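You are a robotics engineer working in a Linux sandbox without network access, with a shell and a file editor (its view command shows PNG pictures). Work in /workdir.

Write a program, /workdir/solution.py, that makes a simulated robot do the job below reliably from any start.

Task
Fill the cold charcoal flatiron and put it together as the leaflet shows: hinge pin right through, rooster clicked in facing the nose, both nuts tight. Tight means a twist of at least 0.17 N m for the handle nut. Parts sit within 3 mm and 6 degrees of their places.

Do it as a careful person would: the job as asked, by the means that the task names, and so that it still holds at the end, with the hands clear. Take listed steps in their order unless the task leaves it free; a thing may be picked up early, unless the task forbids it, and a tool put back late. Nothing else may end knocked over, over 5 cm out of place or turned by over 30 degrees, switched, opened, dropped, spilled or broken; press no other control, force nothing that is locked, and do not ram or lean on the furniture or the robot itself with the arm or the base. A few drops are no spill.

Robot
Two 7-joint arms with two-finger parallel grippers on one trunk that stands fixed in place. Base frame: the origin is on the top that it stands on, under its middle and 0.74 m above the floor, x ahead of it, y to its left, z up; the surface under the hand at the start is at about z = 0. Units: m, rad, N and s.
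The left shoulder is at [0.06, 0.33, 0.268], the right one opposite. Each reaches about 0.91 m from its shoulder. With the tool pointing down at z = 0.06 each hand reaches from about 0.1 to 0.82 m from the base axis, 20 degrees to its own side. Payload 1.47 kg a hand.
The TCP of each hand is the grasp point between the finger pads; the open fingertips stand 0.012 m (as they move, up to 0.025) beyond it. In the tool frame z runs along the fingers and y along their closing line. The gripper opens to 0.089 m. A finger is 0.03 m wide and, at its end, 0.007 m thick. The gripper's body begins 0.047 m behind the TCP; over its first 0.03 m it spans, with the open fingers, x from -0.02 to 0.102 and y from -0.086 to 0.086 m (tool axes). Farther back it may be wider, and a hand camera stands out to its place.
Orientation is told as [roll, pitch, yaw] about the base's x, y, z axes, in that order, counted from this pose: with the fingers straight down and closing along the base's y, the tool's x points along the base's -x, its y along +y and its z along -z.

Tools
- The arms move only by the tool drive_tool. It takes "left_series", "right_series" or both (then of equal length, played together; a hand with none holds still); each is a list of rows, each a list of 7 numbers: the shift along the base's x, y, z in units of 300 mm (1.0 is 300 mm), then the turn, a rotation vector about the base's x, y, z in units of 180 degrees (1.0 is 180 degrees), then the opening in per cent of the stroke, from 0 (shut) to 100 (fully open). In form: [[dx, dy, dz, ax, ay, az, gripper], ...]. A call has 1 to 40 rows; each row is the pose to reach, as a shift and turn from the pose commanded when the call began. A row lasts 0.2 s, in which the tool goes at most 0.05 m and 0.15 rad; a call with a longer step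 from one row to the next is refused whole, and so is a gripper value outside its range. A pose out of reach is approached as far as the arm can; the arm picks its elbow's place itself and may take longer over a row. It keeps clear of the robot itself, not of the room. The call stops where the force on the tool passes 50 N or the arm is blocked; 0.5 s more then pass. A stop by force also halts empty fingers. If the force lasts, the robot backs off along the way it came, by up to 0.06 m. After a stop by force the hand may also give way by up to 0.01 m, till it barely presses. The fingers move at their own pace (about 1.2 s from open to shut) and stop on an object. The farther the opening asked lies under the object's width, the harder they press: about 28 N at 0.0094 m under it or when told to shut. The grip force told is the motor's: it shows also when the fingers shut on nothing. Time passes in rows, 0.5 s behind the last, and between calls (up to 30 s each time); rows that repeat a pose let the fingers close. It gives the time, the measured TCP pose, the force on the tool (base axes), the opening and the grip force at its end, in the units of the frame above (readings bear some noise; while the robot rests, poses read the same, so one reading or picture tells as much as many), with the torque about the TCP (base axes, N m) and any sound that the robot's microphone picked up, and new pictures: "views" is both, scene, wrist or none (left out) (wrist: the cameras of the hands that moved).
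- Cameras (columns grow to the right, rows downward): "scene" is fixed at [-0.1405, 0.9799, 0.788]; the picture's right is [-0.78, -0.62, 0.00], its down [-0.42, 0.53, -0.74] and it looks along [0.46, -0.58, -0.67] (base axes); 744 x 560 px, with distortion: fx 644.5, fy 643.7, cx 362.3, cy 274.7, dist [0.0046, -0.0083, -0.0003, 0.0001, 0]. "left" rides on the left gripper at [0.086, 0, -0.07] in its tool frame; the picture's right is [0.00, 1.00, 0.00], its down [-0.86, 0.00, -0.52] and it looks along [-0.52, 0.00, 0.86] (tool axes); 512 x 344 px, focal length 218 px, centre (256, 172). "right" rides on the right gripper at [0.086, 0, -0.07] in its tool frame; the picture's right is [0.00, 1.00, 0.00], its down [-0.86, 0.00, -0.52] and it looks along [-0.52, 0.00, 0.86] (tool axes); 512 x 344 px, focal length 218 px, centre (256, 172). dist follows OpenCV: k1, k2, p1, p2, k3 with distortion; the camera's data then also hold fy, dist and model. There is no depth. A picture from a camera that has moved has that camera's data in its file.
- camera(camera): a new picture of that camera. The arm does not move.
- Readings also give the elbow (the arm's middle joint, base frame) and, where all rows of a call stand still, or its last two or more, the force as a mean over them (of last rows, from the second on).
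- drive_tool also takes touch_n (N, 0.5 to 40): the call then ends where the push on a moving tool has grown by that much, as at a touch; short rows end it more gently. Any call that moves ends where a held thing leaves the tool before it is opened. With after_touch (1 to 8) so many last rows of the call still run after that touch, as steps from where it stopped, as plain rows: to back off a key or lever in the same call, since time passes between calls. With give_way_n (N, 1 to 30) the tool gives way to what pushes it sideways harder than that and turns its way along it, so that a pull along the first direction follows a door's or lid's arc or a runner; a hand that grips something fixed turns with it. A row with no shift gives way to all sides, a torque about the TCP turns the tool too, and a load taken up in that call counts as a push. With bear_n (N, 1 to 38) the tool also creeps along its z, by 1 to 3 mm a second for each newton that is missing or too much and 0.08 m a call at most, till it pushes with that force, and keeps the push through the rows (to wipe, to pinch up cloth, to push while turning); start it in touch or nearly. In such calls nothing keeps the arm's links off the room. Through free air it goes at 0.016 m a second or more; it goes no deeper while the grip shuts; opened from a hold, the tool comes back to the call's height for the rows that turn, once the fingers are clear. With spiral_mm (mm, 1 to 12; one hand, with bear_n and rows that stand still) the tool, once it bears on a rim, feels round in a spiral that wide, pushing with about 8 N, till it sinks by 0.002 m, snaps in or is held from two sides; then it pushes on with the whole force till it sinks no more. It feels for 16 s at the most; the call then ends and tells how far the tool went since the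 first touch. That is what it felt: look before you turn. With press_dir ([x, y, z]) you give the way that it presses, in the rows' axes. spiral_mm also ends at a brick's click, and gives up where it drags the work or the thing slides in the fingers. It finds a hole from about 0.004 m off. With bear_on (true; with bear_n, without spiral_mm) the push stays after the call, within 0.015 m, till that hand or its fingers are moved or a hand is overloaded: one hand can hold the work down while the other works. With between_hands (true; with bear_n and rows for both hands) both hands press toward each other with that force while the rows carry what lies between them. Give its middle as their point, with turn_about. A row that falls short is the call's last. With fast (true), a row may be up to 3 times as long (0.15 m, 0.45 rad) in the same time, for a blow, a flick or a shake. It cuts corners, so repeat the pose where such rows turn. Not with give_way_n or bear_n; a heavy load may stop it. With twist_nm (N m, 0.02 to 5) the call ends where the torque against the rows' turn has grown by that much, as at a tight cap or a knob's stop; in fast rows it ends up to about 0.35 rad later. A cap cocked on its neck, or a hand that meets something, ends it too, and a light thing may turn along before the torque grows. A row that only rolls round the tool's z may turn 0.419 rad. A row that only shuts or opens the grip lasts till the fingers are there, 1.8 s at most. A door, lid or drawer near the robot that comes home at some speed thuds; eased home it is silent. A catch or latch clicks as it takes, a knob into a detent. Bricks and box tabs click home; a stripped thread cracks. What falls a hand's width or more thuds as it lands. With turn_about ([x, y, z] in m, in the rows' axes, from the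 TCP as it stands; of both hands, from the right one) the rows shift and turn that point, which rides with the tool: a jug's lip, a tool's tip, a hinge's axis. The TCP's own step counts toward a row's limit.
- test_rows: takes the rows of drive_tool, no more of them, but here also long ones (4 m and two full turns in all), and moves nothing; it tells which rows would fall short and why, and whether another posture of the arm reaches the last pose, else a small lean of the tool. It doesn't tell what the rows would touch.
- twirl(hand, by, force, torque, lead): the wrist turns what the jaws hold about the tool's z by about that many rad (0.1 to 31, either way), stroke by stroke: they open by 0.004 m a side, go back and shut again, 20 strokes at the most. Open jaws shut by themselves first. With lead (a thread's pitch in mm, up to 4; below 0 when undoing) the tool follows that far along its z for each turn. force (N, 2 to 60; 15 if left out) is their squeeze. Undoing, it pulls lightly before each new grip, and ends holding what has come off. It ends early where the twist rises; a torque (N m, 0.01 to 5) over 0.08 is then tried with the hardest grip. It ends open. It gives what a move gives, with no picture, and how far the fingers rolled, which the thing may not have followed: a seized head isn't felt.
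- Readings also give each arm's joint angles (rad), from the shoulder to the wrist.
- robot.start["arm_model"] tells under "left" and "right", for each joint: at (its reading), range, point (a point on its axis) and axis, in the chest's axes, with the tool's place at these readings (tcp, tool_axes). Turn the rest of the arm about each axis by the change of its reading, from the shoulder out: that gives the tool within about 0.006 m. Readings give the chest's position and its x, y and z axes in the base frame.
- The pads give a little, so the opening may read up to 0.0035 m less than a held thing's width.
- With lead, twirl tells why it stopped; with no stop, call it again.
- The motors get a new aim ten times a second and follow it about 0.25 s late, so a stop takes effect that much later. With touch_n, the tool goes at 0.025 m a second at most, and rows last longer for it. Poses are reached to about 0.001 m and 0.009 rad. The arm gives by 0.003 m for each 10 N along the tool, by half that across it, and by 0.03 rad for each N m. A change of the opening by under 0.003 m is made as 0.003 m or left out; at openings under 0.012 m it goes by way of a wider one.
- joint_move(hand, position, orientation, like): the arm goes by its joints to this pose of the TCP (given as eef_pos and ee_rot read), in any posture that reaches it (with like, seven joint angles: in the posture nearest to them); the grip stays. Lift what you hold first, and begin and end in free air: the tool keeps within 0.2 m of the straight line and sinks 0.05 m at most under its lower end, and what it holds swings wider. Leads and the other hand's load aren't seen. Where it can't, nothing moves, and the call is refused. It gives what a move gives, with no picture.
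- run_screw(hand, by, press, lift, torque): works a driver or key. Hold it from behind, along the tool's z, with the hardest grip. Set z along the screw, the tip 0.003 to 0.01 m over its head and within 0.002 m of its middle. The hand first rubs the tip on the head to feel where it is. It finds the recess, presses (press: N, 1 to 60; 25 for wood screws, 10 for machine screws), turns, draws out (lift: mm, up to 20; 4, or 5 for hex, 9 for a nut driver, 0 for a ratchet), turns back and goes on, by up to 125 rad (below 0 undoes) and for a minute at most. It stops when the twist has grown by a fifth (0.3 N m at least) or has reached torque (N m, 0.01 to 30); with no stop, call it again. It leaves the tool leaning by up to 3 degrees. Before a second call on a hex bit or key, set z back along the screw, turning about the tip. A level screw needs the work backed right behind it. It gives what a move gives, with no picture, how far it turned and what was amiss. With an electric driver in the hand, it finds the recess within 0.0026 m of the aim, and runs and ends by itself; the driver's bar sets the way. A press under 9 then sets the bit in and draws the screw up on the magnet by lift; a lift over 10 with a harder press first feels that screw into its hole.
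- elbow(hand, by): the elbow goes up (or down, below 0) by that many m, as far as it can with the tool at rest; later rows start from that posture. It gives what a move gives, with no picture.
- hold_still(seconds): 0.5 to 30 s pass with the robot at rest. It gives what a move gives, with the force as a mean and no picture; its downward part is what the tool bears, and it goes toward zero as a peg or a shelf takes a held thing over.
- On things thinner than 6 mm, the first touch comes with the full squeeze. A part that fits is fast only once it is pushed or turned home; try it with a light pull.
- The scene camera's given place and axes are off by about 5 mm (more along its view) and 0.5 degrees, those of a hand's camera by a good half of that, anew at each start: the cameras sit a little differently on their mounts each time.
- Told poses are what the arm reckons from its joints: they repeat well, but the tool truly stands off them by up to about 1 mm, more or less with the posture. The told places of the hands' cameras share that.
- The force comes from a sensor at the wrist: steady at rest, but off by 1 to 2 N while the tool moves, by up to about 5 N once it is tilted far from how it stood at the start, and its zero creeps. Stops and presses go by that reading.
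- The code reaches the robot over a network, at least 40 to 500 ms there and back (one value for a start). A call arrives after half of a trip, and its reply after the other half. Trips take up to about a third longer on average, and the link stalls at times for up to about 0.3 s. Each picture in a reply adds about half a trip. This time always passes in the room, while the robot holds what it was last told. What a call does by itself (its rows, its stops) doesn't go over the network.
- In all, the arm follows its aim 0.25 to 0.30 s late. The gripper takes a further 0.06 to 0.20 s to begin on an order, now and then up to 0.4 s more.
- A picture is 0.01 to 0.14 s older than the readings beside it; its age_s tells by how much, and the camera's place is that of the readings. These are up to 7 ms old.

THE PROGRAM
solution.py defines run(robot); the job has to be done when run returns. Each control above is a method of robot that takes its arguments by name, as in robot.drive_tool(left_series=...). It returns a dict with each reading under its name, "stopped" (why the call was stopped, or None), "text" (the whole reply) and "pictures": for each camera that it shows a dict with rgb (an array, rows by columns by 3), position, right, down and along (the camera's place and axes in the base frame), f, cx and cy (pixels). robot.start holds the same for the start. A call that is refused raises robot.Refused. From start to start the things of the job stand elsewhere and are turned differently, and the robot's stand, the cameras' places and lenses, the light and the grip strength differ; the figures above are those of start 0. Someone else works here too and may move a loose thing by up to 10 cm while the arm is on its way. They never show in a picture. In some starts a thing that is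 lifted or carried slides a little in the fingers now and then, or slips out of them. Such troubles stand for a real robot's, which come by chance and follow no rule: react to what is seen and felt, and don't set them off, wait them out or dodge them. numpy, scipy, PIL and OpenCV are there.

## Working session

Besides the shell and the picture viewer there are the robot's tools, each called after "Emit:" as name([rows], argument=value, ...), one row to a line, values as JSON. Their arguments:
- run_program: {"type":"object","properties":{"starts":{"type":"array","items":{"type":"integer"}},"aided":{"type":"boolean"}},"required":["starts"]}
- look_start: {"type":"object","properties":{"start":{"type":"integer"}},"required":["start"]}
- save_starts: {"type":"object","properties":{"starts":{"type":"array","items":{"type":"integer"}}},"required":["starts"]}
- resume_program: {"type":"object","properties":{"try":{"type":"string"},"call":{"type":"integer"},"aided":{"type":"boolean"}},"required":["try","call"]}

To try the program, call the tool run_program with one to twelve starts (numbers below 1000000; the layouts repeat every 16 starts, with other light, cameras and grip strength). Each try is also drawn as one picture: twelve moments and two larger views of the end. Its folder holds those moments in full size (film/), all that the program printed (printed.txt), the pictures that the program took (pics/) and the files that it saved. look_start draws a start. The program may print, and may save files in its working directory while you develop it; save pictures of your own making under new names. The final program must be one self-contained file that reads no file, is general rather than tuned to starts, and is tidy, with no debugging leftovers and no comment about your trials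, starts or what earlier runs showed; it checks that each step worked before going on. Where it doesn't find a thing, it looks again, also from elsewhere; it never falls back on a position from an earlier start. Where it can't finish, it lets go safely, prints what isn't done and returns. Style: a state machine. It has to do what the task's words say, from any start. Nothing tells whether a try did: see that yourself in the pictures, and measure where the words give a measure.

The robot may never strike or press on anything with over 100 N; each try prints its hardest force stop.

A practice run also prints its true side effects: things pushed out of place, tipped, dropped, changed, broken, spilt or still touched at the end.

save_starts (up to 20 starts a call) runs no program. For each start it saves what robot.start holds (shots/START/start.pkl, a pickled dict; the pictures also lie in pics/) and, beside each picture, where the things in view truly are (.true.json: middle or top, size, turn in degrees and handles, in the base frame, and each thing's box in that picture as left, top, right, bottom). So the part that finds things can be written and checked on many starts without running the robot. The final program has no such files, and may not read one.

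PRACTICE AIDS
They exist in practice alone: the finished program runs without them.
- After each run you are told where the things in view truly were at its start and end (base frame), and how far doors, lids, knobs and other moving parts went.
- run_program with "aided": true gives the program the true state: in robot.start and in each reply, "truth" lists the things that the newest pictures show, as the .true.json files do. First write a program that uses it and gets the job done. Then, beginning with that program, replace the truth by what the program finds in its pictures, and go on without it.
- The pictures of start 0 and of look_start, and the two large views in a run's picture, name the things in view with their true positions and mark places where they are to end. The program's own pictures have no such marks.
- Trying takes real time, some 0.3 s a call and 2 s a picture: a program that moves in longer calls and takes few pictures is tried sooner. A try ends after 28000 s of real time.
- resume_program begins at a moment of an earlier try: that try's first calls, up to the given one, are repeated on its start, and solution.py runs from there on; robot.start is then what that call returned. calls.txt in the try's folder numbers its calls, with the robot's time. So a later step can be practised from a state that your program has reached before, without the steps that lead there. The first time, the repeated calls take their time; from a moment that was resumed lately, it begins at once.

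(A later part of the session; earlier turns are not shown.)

```bash
cd /workdir && ls && wc -l src/*.py && cat dev/mk.sh && cat dev/hook.py
```

```text
data
dev
pics
runs
shots
solution.py
src
start0
    88 src/00_head.py
   138 src/10_shape.py
   166 src/20_parts.py
   139 src/25_catalogue.py
   229 src/30_view.py
   160 src/35_find.py
    93 src/40_kin.py
   111 src/45_world.py
   138 src/50_arm.py
   180 src/55_ways.py
   193 src/60_lookout.py
   175 src/65_plan.py
   307 src/70_job.py
  2117 total
#!/bin/bash
# mk.sh [nsteps] [RUN/s_CALL_state] [experiment.py]: dev build with logging hook
cd /workdir; cat src/*.py dev/hook.py > solution.py; echo "NSTEPS=${1:-13}" >> solution.py
[ -n "$2" ] && { ls runs/$2.pkl; echo "RESUME='/workdir/runs/$2.pkl'" >> solution.py; }
[ -n "$3" ] && cat $3 >> solution.py
python -c "import solution" && echo built


# ---------------- dev hook ----------------
import pickle as _pk, time as _tm, traceback as _tb
np.set_printoptions(precision=1,suppress=True,linewidth=200)
cv2.setNumThreads(1)
_S=dict(n=0,calls=0,truth=[],t=0,job=None); _LOG=[]
_NAMES={'grate':'fire grate','briquette':'charcoal briquette','lid':'flatiron lid','hinge pin':'hinge pin','heat shield':'heat shield','handle':'wooden handle','rooster':'rooster latch','nut':'handle nut','body':'flatiron body','board':'charcoal flatiron work board'}
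def log(*a):
    with open('log.txt','a') as f: f.write(f"{_S['calls']} {_S['t']:.0f}s "+' '.join(str(x) for x in a)+'\n')
_print=print
def print(*a): log('PRINT',*a); (EXPERIMENT or str(a[0]).startswith(('not done','the iron is','Trace'))) and _print(*a)
def _tr(th):
    c=[t for t in _S['truth'] if t['name']==_NAMES.get(th.part.name)]
    if not c: return ''
    t=min(c,key=lambda t:norm(t['centre']-th.middle)); return f"TRUE d={(th.middle-t['centre'])*1000} yaw {heading(th.pose)/DEG:.0f}/{t['yaw']:.0f} tilt {np.degrees(np.arccos(min(1,th.pose[2,2]))):.0f}/{t['tilt']}"
def _g(A,B,F=None):
    g=gap(A,B); R=np.eye(3) if F is None else F[:3,:3]; return f"{g[:3]@R*1000}{g[3:]@R/DEG}"
class _Rob:
    def __init__(s,r): s.r=r; s.start=r.start; s.Refused=r.Refused
    def __getattr__(s,k):
        def f(**kw):
            try: r=getattr(s.r,k)(**kw)
            except s.r.Refused as e: log('REFUSED',k,e); raise
            _S['calls']+=1
            if _S['calls']>MAXCALLS: raise RuntimeError('watchdog')
            _S['t']=r.get('time',_S['t'])
            if k=='camera': _S['truth']=r.get('truth',[])
            ex=[l for l in r['text'].split('\n') if l.startswith(('heard','stopped','fingers rolled')) or 'out of reach' in l]
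            if ex and k!='test_rows':
                h=kw.get('hand') or ('left' if 'left_series' in kw else 'right')
                log('   ',k,'; '.join(ex).replace("the force on the tool changed by as much as was asked; the commanded pose now lies on the row's line, as far along as the tool got",'touch').replace('out of reach, approached as far as the arm can','OOR')[:150],'F',r.get(h+'_force'),'z',r.get(h+'_eef_pos',[0]*3)[2],'w',r.get(h+'_grip_width'),*([r.get(h+'_joint angles')] if 'reach' in r['text'] else []))
            if k=='test_rows' and 'short' in r['text']: log('    rows short',r['text'][-160:].replace('\n',' '))
            return r
        return f
def _wrap(C,name,after=None,before=None):
    o=getattr(C,name)
    def f(s,*a,**k):
        b=before and before(s,*a,**k)
        try: r=o(s,*a,**k)
        except Trouble as e:
            if not hasattr(e,'logged') and _S.get('last')!=(_S['calls'],str(e)): e.logged=1; _S['last']=(_S['calls'],str(e)); log('TROUBLE',name,e,_ev())
            raise
        after and after(s,b,r,*a,**k); return r
    f.__name__=name; setattr(C,name,f)
def _snap(s,b,v):
    _S['n']+=1; w=_S['job'].world
    _pk.dump(dict(pic=dict(rgb=cv2.imencode('.png',v.rgb)[1],f=v.focal,cx=v.centre[0]+.5,cy=v.centre[1]+.5),tool=s.tool,width=s.width,hand=s.hand,mount=s.mount,truth=_S['truth'],q=s.posture,things=[(t.part.name,t.pose,t in w.iron,t is s.load) for t in w.things]),open(f"w_{_S['n']:03d}.pkl",'wb'))
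_wrap(Arm,'look',_snap)
_EV=[]; _oe=match
def match(*a): e=_oe(*a); _EV.append(round(float(e),2)); return e
def _ev(n=2): return _EV[-n:]
_wrap(Lookout,'see_load',lambda s,b,r,arm,v:log(f"  v{_S['n']} load",_ev(3),_g(b,arm.hold),'w',arm.width,_tr(arm.load)),lambda s,arm,v:arm.hold)
_wrap(Lookout,'see_guide',lambda s,b,r,g,v:log(f"  v{_S['n']} guide",_ev(),_g(b,g.pose,b),_tr(g)),lambda s,g,v:g.pose)
_wrap(Lookout,'in_place',lambda s,b,r,t,v:log(f"  v{_S['n']} in_place",r,_EV[b[1]:],_g(b[0],t.pose),_tr(t)),lambda s,t,v:(t.pose,len(_EV)))
_wrap(Lookout,'inspect',lambda s,b,r,t:log(f"  v{_S['n']} inspect",t.part.name,r,max(_EV[b:]),t.middle*1000,_tr(t)),lambda s,t:len(_EV))
_wrap(Lookout,'see_fitted',lambda s,b,r,t,st,h:log(f"  v{_S['n']} FITTED",st.name,r,_EV[b+2:b+5],len(_EV)-b>5 and max(_EV[b+5:]),_g(s.world.seat(st),t.pose,s.world.iron[0].pose),_tr(t)),lambda s,*a:len(_EV))
_wrap(Lookout,'survey',lambda s,b,r:log('  survey',[(t.part.name[:5],*(t.middle[:2]*1000).round().astype(int).tolist()) for t in s.world.things[1:]],[_g(CAMERA_MOUNT,a.mount) for a in s.ways.arms]))
_wrap(Planner,'plan',lambda s,b,p,st:p.start.arm and log('  plan',p.start.arm.hand,p.step and p.step.name,'DRAG'*p.dragged,f"{p.start.cost:.1f}+{p.end.cost:.1f} open {p.start.opening*1000:.0f},{p.end.opening*1000:.0f} lean {np.degrees(np.arccos(min(1,-(p.start.pose@p.start.grasp.tool)[2,2]))):.0f} cpu {_tm.process_time()-b:.0f}",'' if p.step else p.end.pose[:3,3]*1000),lambda s,st:_tm.process_time())
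_wrap(Ways,'travel'); _wrap(Job,'line_up',lambda *a:_S.update(lu=_S['calls']))
_wrap(Arm,'twirl',lambda s,b,r,by:log('    tw',s.posture.round(2).tolist(),(s.tool[:3,3]*1000)))
_wrap(Arm,'grip',lambda s,b,r,o:o or log('   shut to',s.width))
_wrap(Job,'feel_in',lambda s,b,r,arm,st,gate,end,c:log('  IN' if r else '  NOTIN',st.name,gate,'calls',_S['calls']-_S['lu'],_g(s.world.seat(st),arm.load.pose,s.world.iron[0].pose),'F',arm.force),lambda s,*a:_S['calls'])
_G={k:v for k,v in globals().items() if isinstance(v,(Part,Step))}; _G.update({f'step{i}':s for i,s in enumerate(STEPS)})
class _P(_pk.Pickler):
    def persistent_id(s,o): return 'robot' if isinstance(o,_Rob) else next((k for k,v in _G.items() if v is o),None) if isinstance(o,(Part,Step)) else None
class _U(_pk.Unpickler):
    def persistent_load(s,k): return _G[k]
    def find_class(s,m,n): return globals()[n] if m==__name__ else super().find_class(m,n)
def _state(s,n):
    log(n.upper(),s.steps[0].name if s.steps else '',f'cpu {_tm.process_time():.0f}')
    import sys,types
    m=sys.modules.setdefault(__name__,types.ModuleType(__name__)); m.__dict__.update({k:v for k,v in globals().items() if isinstance(v,type)})
    with open(f"s_{_S['calls']}_{n}.pkl",'wb') as f: _P(f).dump(s)
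for _n in 'survey clear find choose pick lift lay_down insert click tighten release recover finish drag'.split():
    if hasattr(Job,_n): _wrap(Job,_n,None,lambda s,_n=_n:_state(s,_n))
RESUME=EXPERIMENT=None; MAXCALLS=1600
def run(robot):
    _G['robot']=_Rob(robot)
    j=_S['job']=Job(_G['robot']); j.steps=j.steps[:NSTEPS]
    try:
        if RESUME:
            j.__dict__.update(_U(open(RESUME,'rb')).load().__dict__); _,c,n=RESUME.split('/')[-1][:-4].split('_',2); _S['calls']=int(c)
            j.steps=j.steps if NSTEPS>11 else [x for x in j.steps if STEPS.index(x)<NSTEPS]
            def first(): del j.survey; return getattr(j,n)
            j.survey=first
        EXPERIMENT(j) if EXPERIMENT else j.run()
    except Exception: log(_tb.format_exc()); _print(_tb.format_exc()[-300:])
```

```bash
cd /workdir && cat src/70_job.py
```

```text
# --------------------------------------------------------------------------
# The job as a state machine
# --------------------------------------------------------------------------

TRIES = 12      # for each step
CREEP = 0.007   # m a second, where a part may meet its seat
STROKE = 2.3    # rad by which a nut is turned in one go
FEELING = np.r_[[(0, 0)], circle(1, corners=6), circle(2, corners=12), circle(3, corners=16)]


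def standoff(part, grasp):
    """How far the tool has to draw back for its fingertips to be clear of the part."""
    depth = fingertip(grasp.width) - apply(inverse(grasp.tool), part.shape.corners)[:, 2].min()
    return float(np.clip(depth + 15 * MM, 0.035, 0.085))


class Job:
    """Each state does one thing and returns the next state; any Trouble leads to recover.

    survey -> clear -> find -> choose -> pick -> lift -> insert [-> click | tighten] -> release -> find
                                                      -> lay_down -> release -> find
                                      -> drag -> clear
                                      -> advance -> find | finish
    """

    def __init__(self, robot):
        self.robot, self.world = robot, World()
        self.ways = Ways(robot, self.world)
        self.lookout = Lookout(self.world, self.ways)
        self.steps = STEPS + [step for step in STEPS if step.part in (PIN, ROOSTER)]    # these get a last look
        self.fitted, self.cornered = {}, []
        self.thing = self.plan = None
        self.felt_home = False      # the part has gone in all the way, has clicked or has got tight
        self.troubles, self.tried = 0, []

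    def run(self):
        state = self.survey
        while state:
            try:
                state = state()
            except (Trouble, self.robot.Refused) as trouble:
                print(f"{state.__name__}: {trouble}")
                self.troubles += 1
                state = self.recover if self.troubles < TRIES and self.lookout.misses < 4 else self.finish

    def survey(self):
        self.lookout.survey()
        self.cornered = [thing for thing in self.world.things
                         if thing.part.holds and self.ways.from_shoulder(thing.middle) < CORNER]
        return self.clear

    def clear(self):
        """While the iron is still low, draw out what lies where no grasp fits."""
        while self.cornered:
            self.thing = self.cornered.pop()
            step = next(step for step in STEPS if step.part is self.thing.part)
            if self.planner().plan(step).dragged and self.lookout.inspect(self.thing):
                self.plan = self.planner().plan(step)
                if self.plan.dragged and len(self.tried) < TRIES // 3:
                    self.cornered.append(self.thing)
                    return self.drag
        return self.find

    def planner(self):
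        return Planner(self.world, self.ways, self.thing, self.tried)

    def find(self):
        """Look for the step's part: on the iron if it was last there, else wherever it lies."""
        step, thing = self.steps[0], self.thing
        if self.world.shifted:
            self.lookout.find_again()
        if not (thing in self.world.loose(step.part) and self.world.on_iron(thing)
                and self.lookout.see_fitted(thing, step, self.felt_home)):
            self.felt_home = False
            self.thing = self.lookout.locate(step.part, thing)
        return self.choose

    def choose(self):
        """Judge whether the step is done, and if it is not, how to go about it."""
        thing, part, on_iron = self.thing, self.thing.part, self.world.on_iron(self.thing)
        if on_iron and part in (BRIQUETTE, NUT):
            self.steps.sort(key=lambda step: self.world.misfit(thing, step)[0] if step.part is part else np.inf)
        step = self.steps[0]
        aside, left, turned = self.world.misfit(thing, step)
        error = max(np.hypot(aside, left) / (3 * MM), norm(turned) / (6 * DEG))     # in shares of what is allowed
        fussy = part is BRIQUETTE and len(self.tried) < TRIES // 2
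        if error < (0.55 if fussy else 0.9) and (self.felt_home or part not in (ROOSTER, NUT)):
            return self.advance
        if len(self.tried) >= TRIES:
            return self.finish
        if part is BRIQUETTE and on_iron and left < 0.03:
            self.plan = self.planner().centre(step)
        elif on_iron and aside < 6 * MM and norm(turned[:2] if part is ROOSTER else turned) < 20 * DEG:
            self.plan = self.planner().go_on(step)
        else:
            self.plan = self.planner().plan(step)
        if self.plan.cost == np.inf:
            self.lookout.misses += 1
            raise Trouble(f"the {part.name} cannot be grasped where it lies")
        return self.drag if self.plan.dragged else self.pick

    def advance(self):
        self.world.iron.append(self.thing)
        self.fitted[self.steps.pop(0)] = self.thing
        self.troubles, self.tried, self.lookout.misses = 0, [], 0
        if not self.steps:
            return self.finish
        self.thing = self.fitted.get(self.steps[0])
        self.felt_home = self.thing is not None
        self.world.iron = [thing for thing in self.world.iron if thing is not self.thing]
        return self.find

    def approach(self, opening):
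        """Bring the fingers up to the thing, make sure that it is still there, and tell where they belong."""
        thing, arm, grasp = self.thing, self.plan.start.arm, self.plan.start.grasp
        tool = self.plan.start.pose @ grasp.tool
        relative = inverse(thing.pose) @ tool
        self.tried.append(tool)
        arm.grip(opening)
        self.ways.travel(arm, tool @ shift(z=-standoff(thing.part, grasp)), tool)
        if not self.lookout.in_place(thing, [arm.look()]):
            raise Trouble(f"the {thing.part.name} is not where it was")
        return thing.pose @ relative

    def drag(self):
        """Press lightly on the thing's top and slide it along."""
        start, arm = self.plan.start, self.plan.start.arm
        tool = self.approach(start.grasp.width)
        move = self.plan.end.pose @ start.grasp.tool @ inverse(tool)
        if not arm.can_follow([tool, *between(tool, move @ tool, 0.05), shift(z=6 * MM) @ move @ tool]):
            raise Trouble(f"the arm has no room to slide the {self.thing.part.name}")
        if arm.steer(shift(z=6 * MM) @ tool, 0.018, touch_n=3):
            arm.slide(-12 * MM * EZ, CREEP, touch_n=2)
        arm.slide(-1.5 * MM * EZ, 0.01)
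        goal = move @ arm.aim
        # Going too far and back again leaves the grate, which a briquette drags along, in its middle.
        if arm.line(pose(1.8 * MM * unit((goal - arm.aim)[:3, 3])) @ goal, 0.01, touch_n=9):
            arm.line(goal, 0.005)
        self.thing.pose = self.plan.end.pose
        arm.slide(6 * MM * EZ, 0.04)
        arm.withdraw(arm.aim @ shift(z=-0.03))
        return self.clear

    def pick(self):
        thing, start = self.thing, self.plan.start
        arm, grasp = start.arm, start.grasp
        tool = self.approach(start.opening)
        self.felt_home = False
        if not arm.steer(tool, 0.018, touch_n=3.5):
            if apart(arm.tool, tool) > 3 * MM:
                raise Trouble(f"the fingers met something on their way to the {thing.part.name}")
            arm.slide(1.5 * MM * EZ, 0.02)
        arm.grip(0)
        if abs(arm.width - grasp.width) > 2.8 * MM:
            arm.grip(start.opening)
            raise Trouble(f"the fingers did not close on the {thing.part.name}")
        off_centre = (inverse(arm.tool) @ tool)[:3, 3] * (1, 0, 1)
        arm.load, arm.hold = thing, pose(off_centre) @ inverse(grasp.tool)
        thing.pose = arm.tool @ arm.hold
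        return self.fastening(self.lift) if self.plan.begun else self.lift

    def fastening(self, otherwise):
        return {ROOSTER: self.click, NUT: self.tighten}.get(self.thing.part, otherwise)

    def lift(self):
        """Lift the load free, or draw it back the way it has come in."""
        arm, thing, step = self.plan.start.arm, self.thing, self.plan.step
        if self.plan.begun:
            goals = [self.world.seat(step, gate) @ inverse(arm.hold) for gate in step.gates[::-1]
                     if step.depth(gate) > self.world.misfit(thing, step)[1]]
        else:
            sunk = max(-lowest(each.part.shape, DOWN @ each.pose) for each in self.world.iron) - lowest(
                thing.part.shape, thing.pose) if self.world.on_iron(thing) else 0
            goals = [shift(z=max(0.03, sunk + 0.01)) @ arm.aim]
        if not all(arm.line(goal, 0.025, touch_n=12) for goal in goals) and arm.reply["stopped"]:
            arm.load = None
            arm.grip(self.plan.start.opening)
            raise Trouble(f"the {thing.part.name} does not come free")
        self.lookout.see_load(arm, arm.look())
        return self.insert if step else self.lay_down

    def lay_down(self):
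        arm, spot = self.plan.end.arm, self.plan.end.pose
        self.ways.travel(arm, shift(z=0.03) @ spot @ inverse(arm.hold), spot @ inverse(arm.hold))
        arm.line(shift(z=-6 * MM) @ spot @ inverse(arm.hold), 0.01, touch_n=3)
        return self.release

    def insert(self):
        arm, step = self.plan.end.arm, self.plan.step
        self.ways.travel(arm, shift(z=0.02) @ self.world.seat(step, step.gates[0]) @ inverse(arm.hold),
                         self.world.seat(step) @ inverse(arm.hold))
        for gate, end in zip(step.gates, [*map(step.depth, step.gates[1:]), step.short * MM]):
            if not any(self.feel_in(arm, step, gate, end, count) for count in (3, 7, 15)):
                raise Trouble(f"the {step.part.name} does not go in")
        return self.release if step.guide is BOARD else self.fastening(self.release)

    def line_up(self, arm, step, gate):
        """Hold the load at a gate, going by pictures that show both it and its guide."""
        for _ in range(4):
            view = arm.look()
            self.lookout.see_load(arm, view)
            self.lookout.see_guide(self.world.guide(step), [view])
            tool = self.world.seat(step, gate) @ inverse(arm.hold)
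            if apart(arm.tool, tool) < 1.2 * MM:
                return
            arm.steer(tool, 0.015, touch_n=4)

    def feel_in(self, arm, step, gate, end, count):
        """Move the load on from a gate; where it catches, try a little aside. Tells whether it went in."""
        self.line_up(arm, step, gate)
        lined_up = self.world.seat(step, gate) @ inverse(arm.hold)
        axes = self.world.guide(step).pose[:3, :3]
        way = axes @ step.way
        sideways = np.array([np.cross(way, axes[:, 0]), axes[:, 0]])

        def gone():
            return (arm.tool - lined_up)[:3, 3] @ way

        spots, hint, calm = list(FEELING * step.play * MM), np.zeros(2), arm.force
        for _ in range(count):
            aside = spots.pop(np.argmin([norm(spot - hint) + 0.3 * norm(spot) for spot in spots]))
            arm.steer(pose(way * gone() + aside @ sideways) @ lined_up, 0.01)
            arm.slide(way * (step.depth(gate) - gone() - end + 1.5 * MM), CREEP, touch_n=step.force)
            if step.depth(gate) - gone() < end + 2.5 * MM:
                return True
            pushed = sideways @ (arm.force - calm)
            hint = aside + unit(pushed) * step.play * MM if norm(pushed) > 0.9 else 0.5 * hint
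            arm.slide(-2.5 * MM * way, 0.02)
        arm.steer(lined_up, 0.015)
        return False

    def click(self):
        """Press the rooster home; if it is not heard to snap in, try it with a light pull."""
        arm, snapped = self.plan.end.arm, False
        if self.plan.begun:
            arm.steer(pose(self.thing.pose[:3, 3], self.world.seat(self.plan.step)) @ inverse(arm.hold), 0.03)
        top = arm.aim
        while not snapped and arm.force[2] < 42 and (top - arm.aim)[2, 3] < 0.024 and arm.slide(-2 * MM * EZ, 0.005):
            snapped = "snap" in arm.reply["text"]
        arm.slide(EZ * (arm.tool - arm.aim)[2, 3], 0.02)
        if not snapped:
            if arm.slide(6 * MM * EZ, 0.003, touch_n=2.5):
                raise Trouble("the rooster has not clicked in")
            arm.slide(-MM * EZ, 0.01)
        return self.release

    def tighten(self):
        """Run the nut down its stud till it is tight, in strokes that keep the camera off the robot."""
        arm, stud = self.plan.end.arm, self.thing.pose[:3, 3]
        arm.load = None
        spot = np.r_[stud[:2], self.world.seat(self.plan.step)[2, 3] + 5.5 * MM + fingertip(arm.width)]
        outward = unit((spot - arm.kinematics.shoulder) * (1, 1, 0))

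        def cost(stroke):
            return sum(self.ways.effort(arm, T, 0.034, self.thing) for T in stroke) - stroke[1][:3, 0] @ outward

        wound_up = min(([pose(spot) @ turn(EZ, yaw - share * STROKE) @ DOWN for share in (0, 0.5, 1)]
                        for yaw in YAWS), key=cost)[0]
        for _ in range(26):
            arm.grip(0.034)
            arm.steer(wound_up, 0.1)
            if arm.twirl(STROKE):
                return self.release
        arm.grip(0.034)
        raise Trouble("the nut does not get tight")

    def release(self):
        end, step = self.plan.end, self.plan.step
        end.arm.load = None
        end.arm.grip(end.opening)
        if step:
            self.thing.pose, self.felt_home = self.world.seat(step), True
        end.arm.withdraw(end.arm.aim @ shift(z=-standoff(self.thing.part, end.grasp)))
        return self.find

    def recover(self):
        """Back out into free air, lay down what is held, and begin the step anew."""
        for arm in self.ways.arms:
            if arm.haven is not None:
                arm.withdraw(pose(arm.haven[:3, 3], arm.aim))
            if arm.load:
                start = self.plan.start
                aloft = self.world.on_iron(Thing(arm.load.part, start.pose))
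                self.plan = aloft and self.planner().lay_out(start, self.steps[0]) or Plan(start, start)
                return self.lay_down
        return self.survey if self.world.unseen else self.clear

    def finish(self):
        """Set down what is still held, take the hands away and tell what is not done."""
        for arm in self.ways.arms:
            try:
                if arm.load:
                    arm.slide(-EZ * arm.tool[2, 3], 0.015, touch_n=3)
                    arm.load = None
                    arm.grip(arm.width + 6 * MM)
                    arm.withdraw(arm.aim @ shift(z=-0.06))
                self.ways.park(arm)
            except (Trouble, self.robot.Refused) as trouble:
                print(f"the {arm.hand} arm is not parked: {trouble}")
        undone = ", ".join(dict.fromkeys(step.name for step in self.steps))
        print(f"not done: {undone}" if undone else "the iron is put together")


def run(robot):
    Job(robot).run()
```

```bash
cd /workdir && dev/mk.sh && cat src/45_world.py src/50_arm.py src/55_ways.py
```

```text
built


# --------------------------------------------------------------------------
# What stands where
# --------------------------------------------------------------------------

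class Trouble(Exception):
    """A step went wrong; the state machine decides what follows."""


@dataclass(eq=False)
class Thing:
    part: Part
    pose: np.ndarray

    @property
    def middle(self):
        return apply(self.pose, self.part.shape.middle)

    @property
    def inner(self):
        return apply(self.pose, self.part.shape.inner)

    def likest(self, T):
        """Of the poses that look like the thing's own, the one that is turned most like T."""
        return min((self.pose @ same for same in self.part.symmetries), key=lambda own: norm(gap(own, T)[3:]))


class World:
    """All that has been seen: the board, the iron as far as it is built, and the rest."""

    def __init__(self):
        self.things, self.iron, self.board = [], [], None
        self.unseen = 0.27      # below this height there may be things not yet known
        self.shifted = False    # the iron or the board was not where it had been

    def others(self, *without):
        return [thing for thing in self.things if thing not in without]

    def loose(self, part):
        return [thing for thing in self.others(*self.iron) if thing.part is part]

    def top(self, without):
        """The height of the tallest part."""
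        return max([self.unseen, 0.12] + [apply(thing.pose, thing.part.shape.corners)[:, 2].max()
                                          for thing in self.others(without) if thing.part.holds])

    def move(self, thing, T):
        """Put a thing at a pose; what is built into the iron goes with it."""
        change = T @ inverse(thing.pose)
        for each in self.iron if thing in self.iron else [thing]:
            each.pose = change @ each.pose

    def guide(self, step):
        return next(thing for thing in self.things if thing.part is step.guide)

    def seat(self, step, offset=(0, 0, 0)):
        return self.guide(step).pose @ place(*offset) @ step.seat

    def misfit(self, thing, step):
        """How far a thing is off a step's way in, how much of that way is left, and how it is turned."""
        seat = self.seat(step)
        way = self.guide(step).pose[:3, :3] @ step.way
        off = apply(seat, thing.part.shape.middle) - thing.middle
        return norm(off - way * (off @ way)), off @ way, gap(thing.likest(seat), seat)[3:]

    def beside_iron(self, point):
        """How far a point is from the iron's outline, seen from above."""
        body = self.iron[0]
        return body.part.shape.distance(apply(inverse(body.pose), [point]) * (1, 1, 0) + 6 * MM * EZ)[0]

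    def on_iron(self, thing):
        return self.beside_iron(thing.middle) < 0.03 and lowest(thing.part.shape, thing.pose) > BOARD_TOP + 7 * MM

    def decks(self):
        """The levels on the iron where a part can come to lie, as copies of the board."""
        levels = {round(thing.pose[2, 3] + thing.part.top * MM, 3) for thing in self.iron if thing.part.top}
        return [Thing(BOARD, shift(z=level - BOARD_TOP) @ self.board.pose) for level in sorted(levels)]

    def floor(self, thing):
        """The board, or the deck on which a thing lies."""
        foot = lowest(thing.part.shape, thing.pose) - BOARD_TOP + 5 * MM
        return [self.board, *(deck for deck in self.decks() if self.on_iron(thing) and deck.pose[2, 3] < foot)][-1]


def separation(shape, T, things, far=0.03):
    """The least distance between a shape at T and the things, up to far."""
    least = far
    for thing in things:
        other, relative = thing.part.shape, inverse(thing.pose) @ T
        for a, b, into_b in ((shape, other, relative), (other, shape, inverse(relative))):
            if b.distance(apply(into_b, a.middle[None]))[0] > a.radius + least:
                break
            points = apply(into_b, a.skin)
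            points = points[((points > b.low - least) & (points < b.high + least)).all(1)]
            if len(points):
                least = min(least, b.distance(points).min())
    return least


def in_sight(eye, points, things):
    """Which points none of the things hides from the eye."""
    seen = np.ones(len(points), bool)
    for thing in things:
        back = inverse(thing.pose)
        seen[seen] = ~thing.part.shape.hides(apply(back, eye), apply(back, points[seen]))
    return seen


def lowest(shape, T):
    return (shape.corners @ T[2, :3]).min() + T[2, 3]


# --------------------------------------------------------------------------
# One arm
# --------------------------------------------------------------------------

class Arm:
    """The calls that move one arm, and what they read back."""

    def __init__(self, robot, hand):
        self.robot, self.hand = robot, hand
        self.kinematics = Kinematics(robot.start, hand)
        self.mount = CAMERA_MOUNT
        self.load = self.hold = None    # the thing in the fingers, and its pose in the tool's frame
        self.haven = None               # the last pose in free air before close work
        self.note(robot.start)
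        self.aim, self.opening = self.tool, self.width

    def note(self, reply):
        def value(name):
            return np.array(reply[f"{self.hand}_{name}"], float)
        self.reply = reply
        self.tool = pose(value("eef_pos"), Rotation.from_euler("xyz", value("ee_rot")).as_matrix()) @ DOWN
        self.posture, self.width = value("joint angles"), float(value("grip_width"))
        self.force = value("force")
        if self.load:
            self.load.pose = self.tool @ self.hold

    def mind_load(self):
        if self.load and self.reply["stopped"]:
            self.note(self.robot.hold_still(seconds=1.0))
        if self.load and self.width < 1.2 * MM:
            name, self.load = self.load.part.name, None
            raise Trouble(f"the {name} has left the fingers")

    def look(self):
        self.note(self.robot.hold_still(seconds=0.5))
        self.mind_load()
        return View(self.robot.camera(camera=self.hand)["pictures"][self.hand], self)

    def series(self, poses):
        """Rows that lead through the poses, counted from the pose last commanded."""
        percent, rows, last = float(np.clip(100 * self.opening / FULL_OPENING, 0, 100)), [], np.zeros(3)
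        for T in poses:
            moved_by, turned_by = np.split(gap(self.aim, T), 2)
            last = min((turned_by + 2 * np.pi * n * unit(turned_by) for n in (0, -1)), key=lambda r: norm(r - last))
            rows.append([*(moved_by / 0.3).tolist(), *(last / np.pi).tolist(), percent])
        return {f"{self.hand}_series": rows}

    def can_follow(self, poses):
        some = [poses[i] for i in np.unique(np.linspace(0, len(poses) - 1, 30).astype(int))]
        try:
            return "short" not in self.robot.test_rows(**self.series(some))["text"]
        except self.robot.Refused:
            return False

    def follow(self, poses, **options):
        """Go through the poses, a row each; tells whether the way was free."""
        for first in range(0, len(poses), 40):
            rows = poses[first:first + 40]
            self.note(self.robot.drive_tool(**self.series(rows), **options))
            stopped, short = self.reply["stopped"], "out of reach" in self.reply["text"]
            self.aim = nearest_on([self.aim] + rows, self.tool) if stopped or short else rows[-1]
            self.mind_load()
            if stopped or short and apart(self.tool, rows[-1]) > 4 * MM:
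                return False
        return True

    def arrived(self, free):
        """On a way through free air, falling short is harmless, but being stopped is not."""
        if not free and self.reply["stopped"]:
            raise Trouble("the arm was stopped on its way")
        return free

    def line(self, goal, speed=0.1, **options):
        return self.follow(between(self.aim, goal, speed), **options)

    def lines(self, *goals):
        marks = [self.aim, *goals]
        return self.follow([T for a, b in zip(marks, marks[1:]) if apart(a, b) > MM for T in between(a, b, 0.14)])

    def slide(self, vector, speed, **options):
        return self.line(pose(vector) @ self.aim, speed, **options)

    def steer(self, goal, speed, **options):
        """Like line, allowing for how far the tool stands off its aim."""
        return self.line(nudge(self.aim, gap(self.tool, goal)), speed, **options)

    def withdraw(self, goal):
        """Draw the hand back; where the arm is folded up too far for that, it stretches a little first."""
        for _ in range(3):
            if self.line(goal, 0.04) or self.reply["stopped"]:
                break
            outward = 0.012 * unit(self.tool[:3, 3] * (1, 1, 0) - self.kinematics.shoulder * (1, 1, -0.3))
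            self.slide(outward, 0.015, touch_n=6)
            goal = pose(2 * outward) @ goal
        self.haven = None

    def grip(self, opening):
        self.opening = opening
        self.follow([self.aim])

    def swing(self, posture, goal):
        """Go by the joints to a pose, in the given posture."""
        angles = Rotation.from_matrix((goal @ DOWN)[:3, :3]).as_euler("xyz")
        self.note(self.robot.joint_move(hand=self.hand, position=goal[:3, 3].tolist(),
                                        orientation=angles.tolist(), like=posture.tolist()))
        stopped = self.reply["stopped"]
        self.aim = self.tool if stopped else goal
        self.mind_load()
        return not stopped

    def twirl(self, by):
        """Turn a nut down its thread; tells whether it has got tight."""
        self.note(self.robot.twirl(hand=self.hand, by=by, force=20, torque=NUT_TORQUE, lead=THREAD_PITCH))
        self.aim = self.tool
        return "torque asked" in str(self.reply["stopped"])


def between(start, goal, speed):
    """Poses a row apart on the straight way to the goal."""
    step = gap(start, goal)
    stride = speed * 0.2
    count = int(max(norm(step[:3]) / stride, norm(step[3:]) / min(0.14, 8 * stride))) + 1
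    return [nudge(start, step * (i + 1) / count) for i in range(count)]


def nearest_on(poses, tool):
    """Where on a way the tool has stopped; the tool's own pose if that is off the way."""
    fine = [T for a, b in zip(poses, poses[1:]) for T in (nudge(a, gap(a, b) * i / 10) for i in range(11))]
    nearest = min(fine, key=lambda T: apart(T, tool))
    return nearest if apart(nearest, tool) < 3 * MM else tool


def apart(A, B, lever=0.05):
    """How far two poses differ, with turns counted at the end of a lever."""
    step = gap(A, B)
    return norm(step[:3]) + lever * norm(step[3:])


# --------------------------------------------------------------------------
# Postures and ways that keep clear of everything
# --------------------------------------------------------------------------

DETOURS = ((0, 0), (0.07, 0), (0, 0.1), (-0.07, 0), (0.14, 0))     # ahead, and away from the shoulder


class Ways:
    """Moves the arms among the known things."""

    def __init__(self, robot, world):
        self.robot, self.world = robot, world
        self.arms = [Arm(robot, hand) for hand in HANDS]
        self.trunk = self.columns(46, 46)
        self.berths = dict(zip(self.arms, (self.columns(68, 132), self.columns(132, 68))))
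        world.things.append(self.trunk)

    def columns(self, *radii):
        """The robot's own columns; the controller keeps each hand farther from the other arm's."""
        shoulders = [arm.kinematics.shoulder for arm in self.arms]
        return Thing(Part("robot", columns_shape(shoulders, radii), "pale"), UPRIGHT)

    def other(self, arm):
        return self.arms[arm is self.arms[0]]

    def handiest(self, point):
        return sorted(self.arms, key=lambda arm: abs(norm((point - arm.kinematics.shoulder)[:2]) - 0.3))

    def from_shoulder(self, point):
        return min(norm((point - arm.kinematics.shoulder)[:2]) for arm in self.arms)

    def room(self, arm, tool, opening, without=None):
        """The free space round the gripper."""
        shape = gripper_shape(round(opening / MM))
        berth = separation(shape, tool, [self.berths[arm]])
        return min(separation(shape, tool, self.world.others(without)), lowest(shape, tool) - self.world.unseen,
                   berth + 15 * MM if berth > 4 * MM else -MM)

    def arm_room(self, arm, postures):
        """The free space round the elbow, forearm and wrist in each posture."""
        balls = arm.kinematics.balls(postures)
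        points = balls.reshape(-1, 3)
        free = np.minimum(points[:, 2], np.hypot(*(points - self.other(arm).kinematics.shoulder).T[:2]) - 0.12)
        for thing in self.world.others(self.trunk):
            if thing.part.shape.high[2] > 0.06:
                free = np.minimum(free, thing.part.shape.distance(apply(inverse(thing.pose), points)))
        if self.world.board:
            along, across = apply(inverse(self.world.board.pose), points).T[:2]
            free = np.minimum.reduce([free, BENCH[0] - abs(along), BENCH[1] - across])
        return free.reshape(balls.shape[:2]).min(1) - ARM_RADIUS

    def posture(self, arm, tool, near=None):
        """The easiest clear posture for a pose and its cost, or None and infinity."""
        postures = arm.kinematics.postures(tool)
        costs = arm.kinematics.strain(postures)
        if near is not None:
            costs = costs + 0.5 * ((postures - near) ** 2).sum(1)
        best = np.argsort(costs)[:12]
        if len(best):
            best = best[self.arm_room(arm, postures[best]) > 5 * MM]
        return (postures[best[0]], costs[best[0]]) if len(best) else (None, np.inf)

    def effort(self, arm, tool, opening, without=None):
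        """The strain of taking a pose; infinite if the arm cannot or the gripper has no room."""
        return self.posture(arm, tool)[1] if self.room(arm, tool, opening, without) > 0.5 * MM else np.inf

    def clearance(self, arm, postures):
        """The least free space round the arm, its gripper and its load in these postures."""
        least = self.arm_room(arm, postures).min() + 10 * MM
        for tool in arm.kinematics.links(postures)[:, 7]:
            least = min(least, self.room(arm, tool, arm.width, arm.load))
            if arm.load:
                shape, T = arm.load.part.shape, tool @ arm.hold
                least = min(least, separation(shape, T, self.world.others(arm.load)), lowest(shape, T))
        return least

    def route(self, arm, goal, posture, heights, detour):
        """Stations (posture, pose) of the lowest clear way, if any: up, out, across, back and down."""
        ends = [(arm.posture, arm.aim), (posture, goal)]
        needed = min(18 * MM, self.clearance(arm, np.array([arm.posture, posture])) - 2 * MM)

        def station(end, height, ahead=0, outward=0):
            radial = unit((end[1][:3, 3] - arm.kinematics.shoulder) * (1, 1, 0))
            T = pose(ahead * EX + outward * radial + max(0, height - end[1][2, 3]) * EZ) @ end[1]
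            return end if apart(T, end[1]) < 10 * MM else (self.posture(arm, T, end[0])[0], T)

        def clear(a, b):
            return a is b or needed <= self.clearance(arm, np.linspace(a, b, 4 + int(abs(b - a).max() * 10)))

        for height in heights:
            stations = [station(ends[0], height), station(ends[0], height, *detour),
                        station(ends[1], height, *detour), station(ends[1], height)]
            if all(q is not None for q, _ in stations) and all(
                    clear(a[0], b[0]) for a, b in zip(stations, stations[1:])):
                return stations + ends[1:]
        return None

    def make_room(self, arm, postures):
        """Send the other arm aside if these postures come near it."""
        other = self.other(arm)
        theirs = np.r_[other.kinematics.balls(other.posture)[0], [other.tool[:3, 3], other.kinematics.shoulder]]
        mine = np.r_[arm.kinematics.balls(postures).reshape(-1, 3), arm.kinematics.links(postures)[:, 7, :3, 3]]
        if cKDTree(theirs).query(mine)[0].min() < 0.30:
            self.park(other)

    def park(self, arm):
        """Turn an arm outward, as far as the bench allows."""
        shoulder, board = arm.kinematics.shoulder, self.world.board
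        for angle in np.radians([75, 55, 35, 15, 0]) * np.sign(shoulder[1]):
            goal = pose(shoulder * (1, 1, 0)) @ turn(EZ, angle) @ shift(0.34, 0, 0.31) @ turn(EZ, np.pi) @ DOWN
            posture, _ = self.posture(arm, goal)
            if board and posture is not None and abs((inverse(board.pose) @ goal)[0, 3]) < BENCH[0] - 0.15:
                break
        if apart(arm.tool, goal) > 20 * MM:
            self.go(arm, goal, posture)

    def travel(self, arm, goal, then=None):
        """Bring the tool to a pose in free air, in a posture that suits the pose it takes then."""
        posture, _ = self.posture(arm, goal, None if then is None else self.posture(arm, then)[0])
        if posture is None:
            raise Trouble("a pose is out of reach")
        self.make_room(arm, np.linspace(arm.posture, posture, 10))
        self.go(arm, goal, posture)
        arm.haven = goal

    def go(self, arm, goal, posture):
        arm.haven = None
        for move, detour in product([self.carry, self.swing] if arm.load else [self.swing, self.carry], DETOURS):
            if move(arm, goal, posture, detour):
                return
        raise Trouble("no clear way for the arm")

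    def carry(self, arm, goal, posture, detour):
        """Go by rows, low down, which is gentle on a load; tells whether the arm got there."""
        stations = self.route(arm, goal, posture, np.arange(0.06, 0.4, 0.04), detour)
        if not stations:
            return False
        (_, up), (first, out), (last, back), (_, over), _ = stations
        shares = (1 - np.cos(np.linspace(0, np.pi, 4 + int(abs(last - first).max() * 12)))) / 2
        marks = [arm.aim, up, out, *arm.kinematics.links(first + shares[1:-1, None] * (last - first))[:, 7],
                 back, over, goal]
        rows = [T for a, b in zip(marks, marks[1:]) for T in between(a, b, 0.12)]
        return arm.can_follow(rows) and arm.arrived(arm.follow(rows))

    def swing(self, arm, goal, posture, detour):
        """Go by the joints; as the tool may sink on the way, that begins and ends over everything."""
        hanging = arm.tool[2, 3] - lowest(arm.load.part.shape, arm.load.pose) if arm.load else 0
        least = self.world.top(arm.load) + 0.055 + max(0.025, hanging)
        stations = self.route(arm, goal, posture, min(least, 0.32) + np.arange(5) * 0.04, detour)
        if not stations:
            return False
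        (_, up), (_, out), (last, back), (_, over), _ = stations
        try:
            return arm.arrived(arm.lines(up, out) and arm.swing(last, back) and arm.lines(over, goal))
        except self.robot.Refused:
            return False

    def hover(self, arm, target, height, yaws, thing=None):
        """Hold the camera about a height over the target, in the handiest way that shows the thing."""
        options = [(2 * AWKWARD, None)]
        obstacles = [other for other in self.world.things if thing and other.part is not thing.part]
        for extra, lean, yaw in product((0, 0.04, 0.09, 0.14), np.radians([0, 15, 30, -15]), yaws):
            goal = (pose(target) @ turn(EZ, yaw) @ turn(EY, -lean)
                    @ shift(0.086 - 0.36 * (height + extra), 0, height + extra - 0.07) @ DOWN)
            cost, least = 2 * abs(lean) + 12 * extra, min(cost for cost, _ in options)
            if thing and cost < least:
                cost += 4 - 4 * in_sight((goal @ arm.mount)[:3, 3], thing.inner, obstacles).mean()
            if cost < least:
                posture, strain = self.posture(arm, goal)
                if strain < AWKWARD and self.room(arm, goal, FULL_OPENING) > 15 * MM:
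                    options.append((cost + strain + 0.1 * abs(posture - arm.posture).max(), goal))
        for _, goal in sorted(options[1:], key=lambda option: option[0])[:3]:
            try:
                self.travel(arm, goal)
                return True
            except Trouble:
                continue
        return False
```

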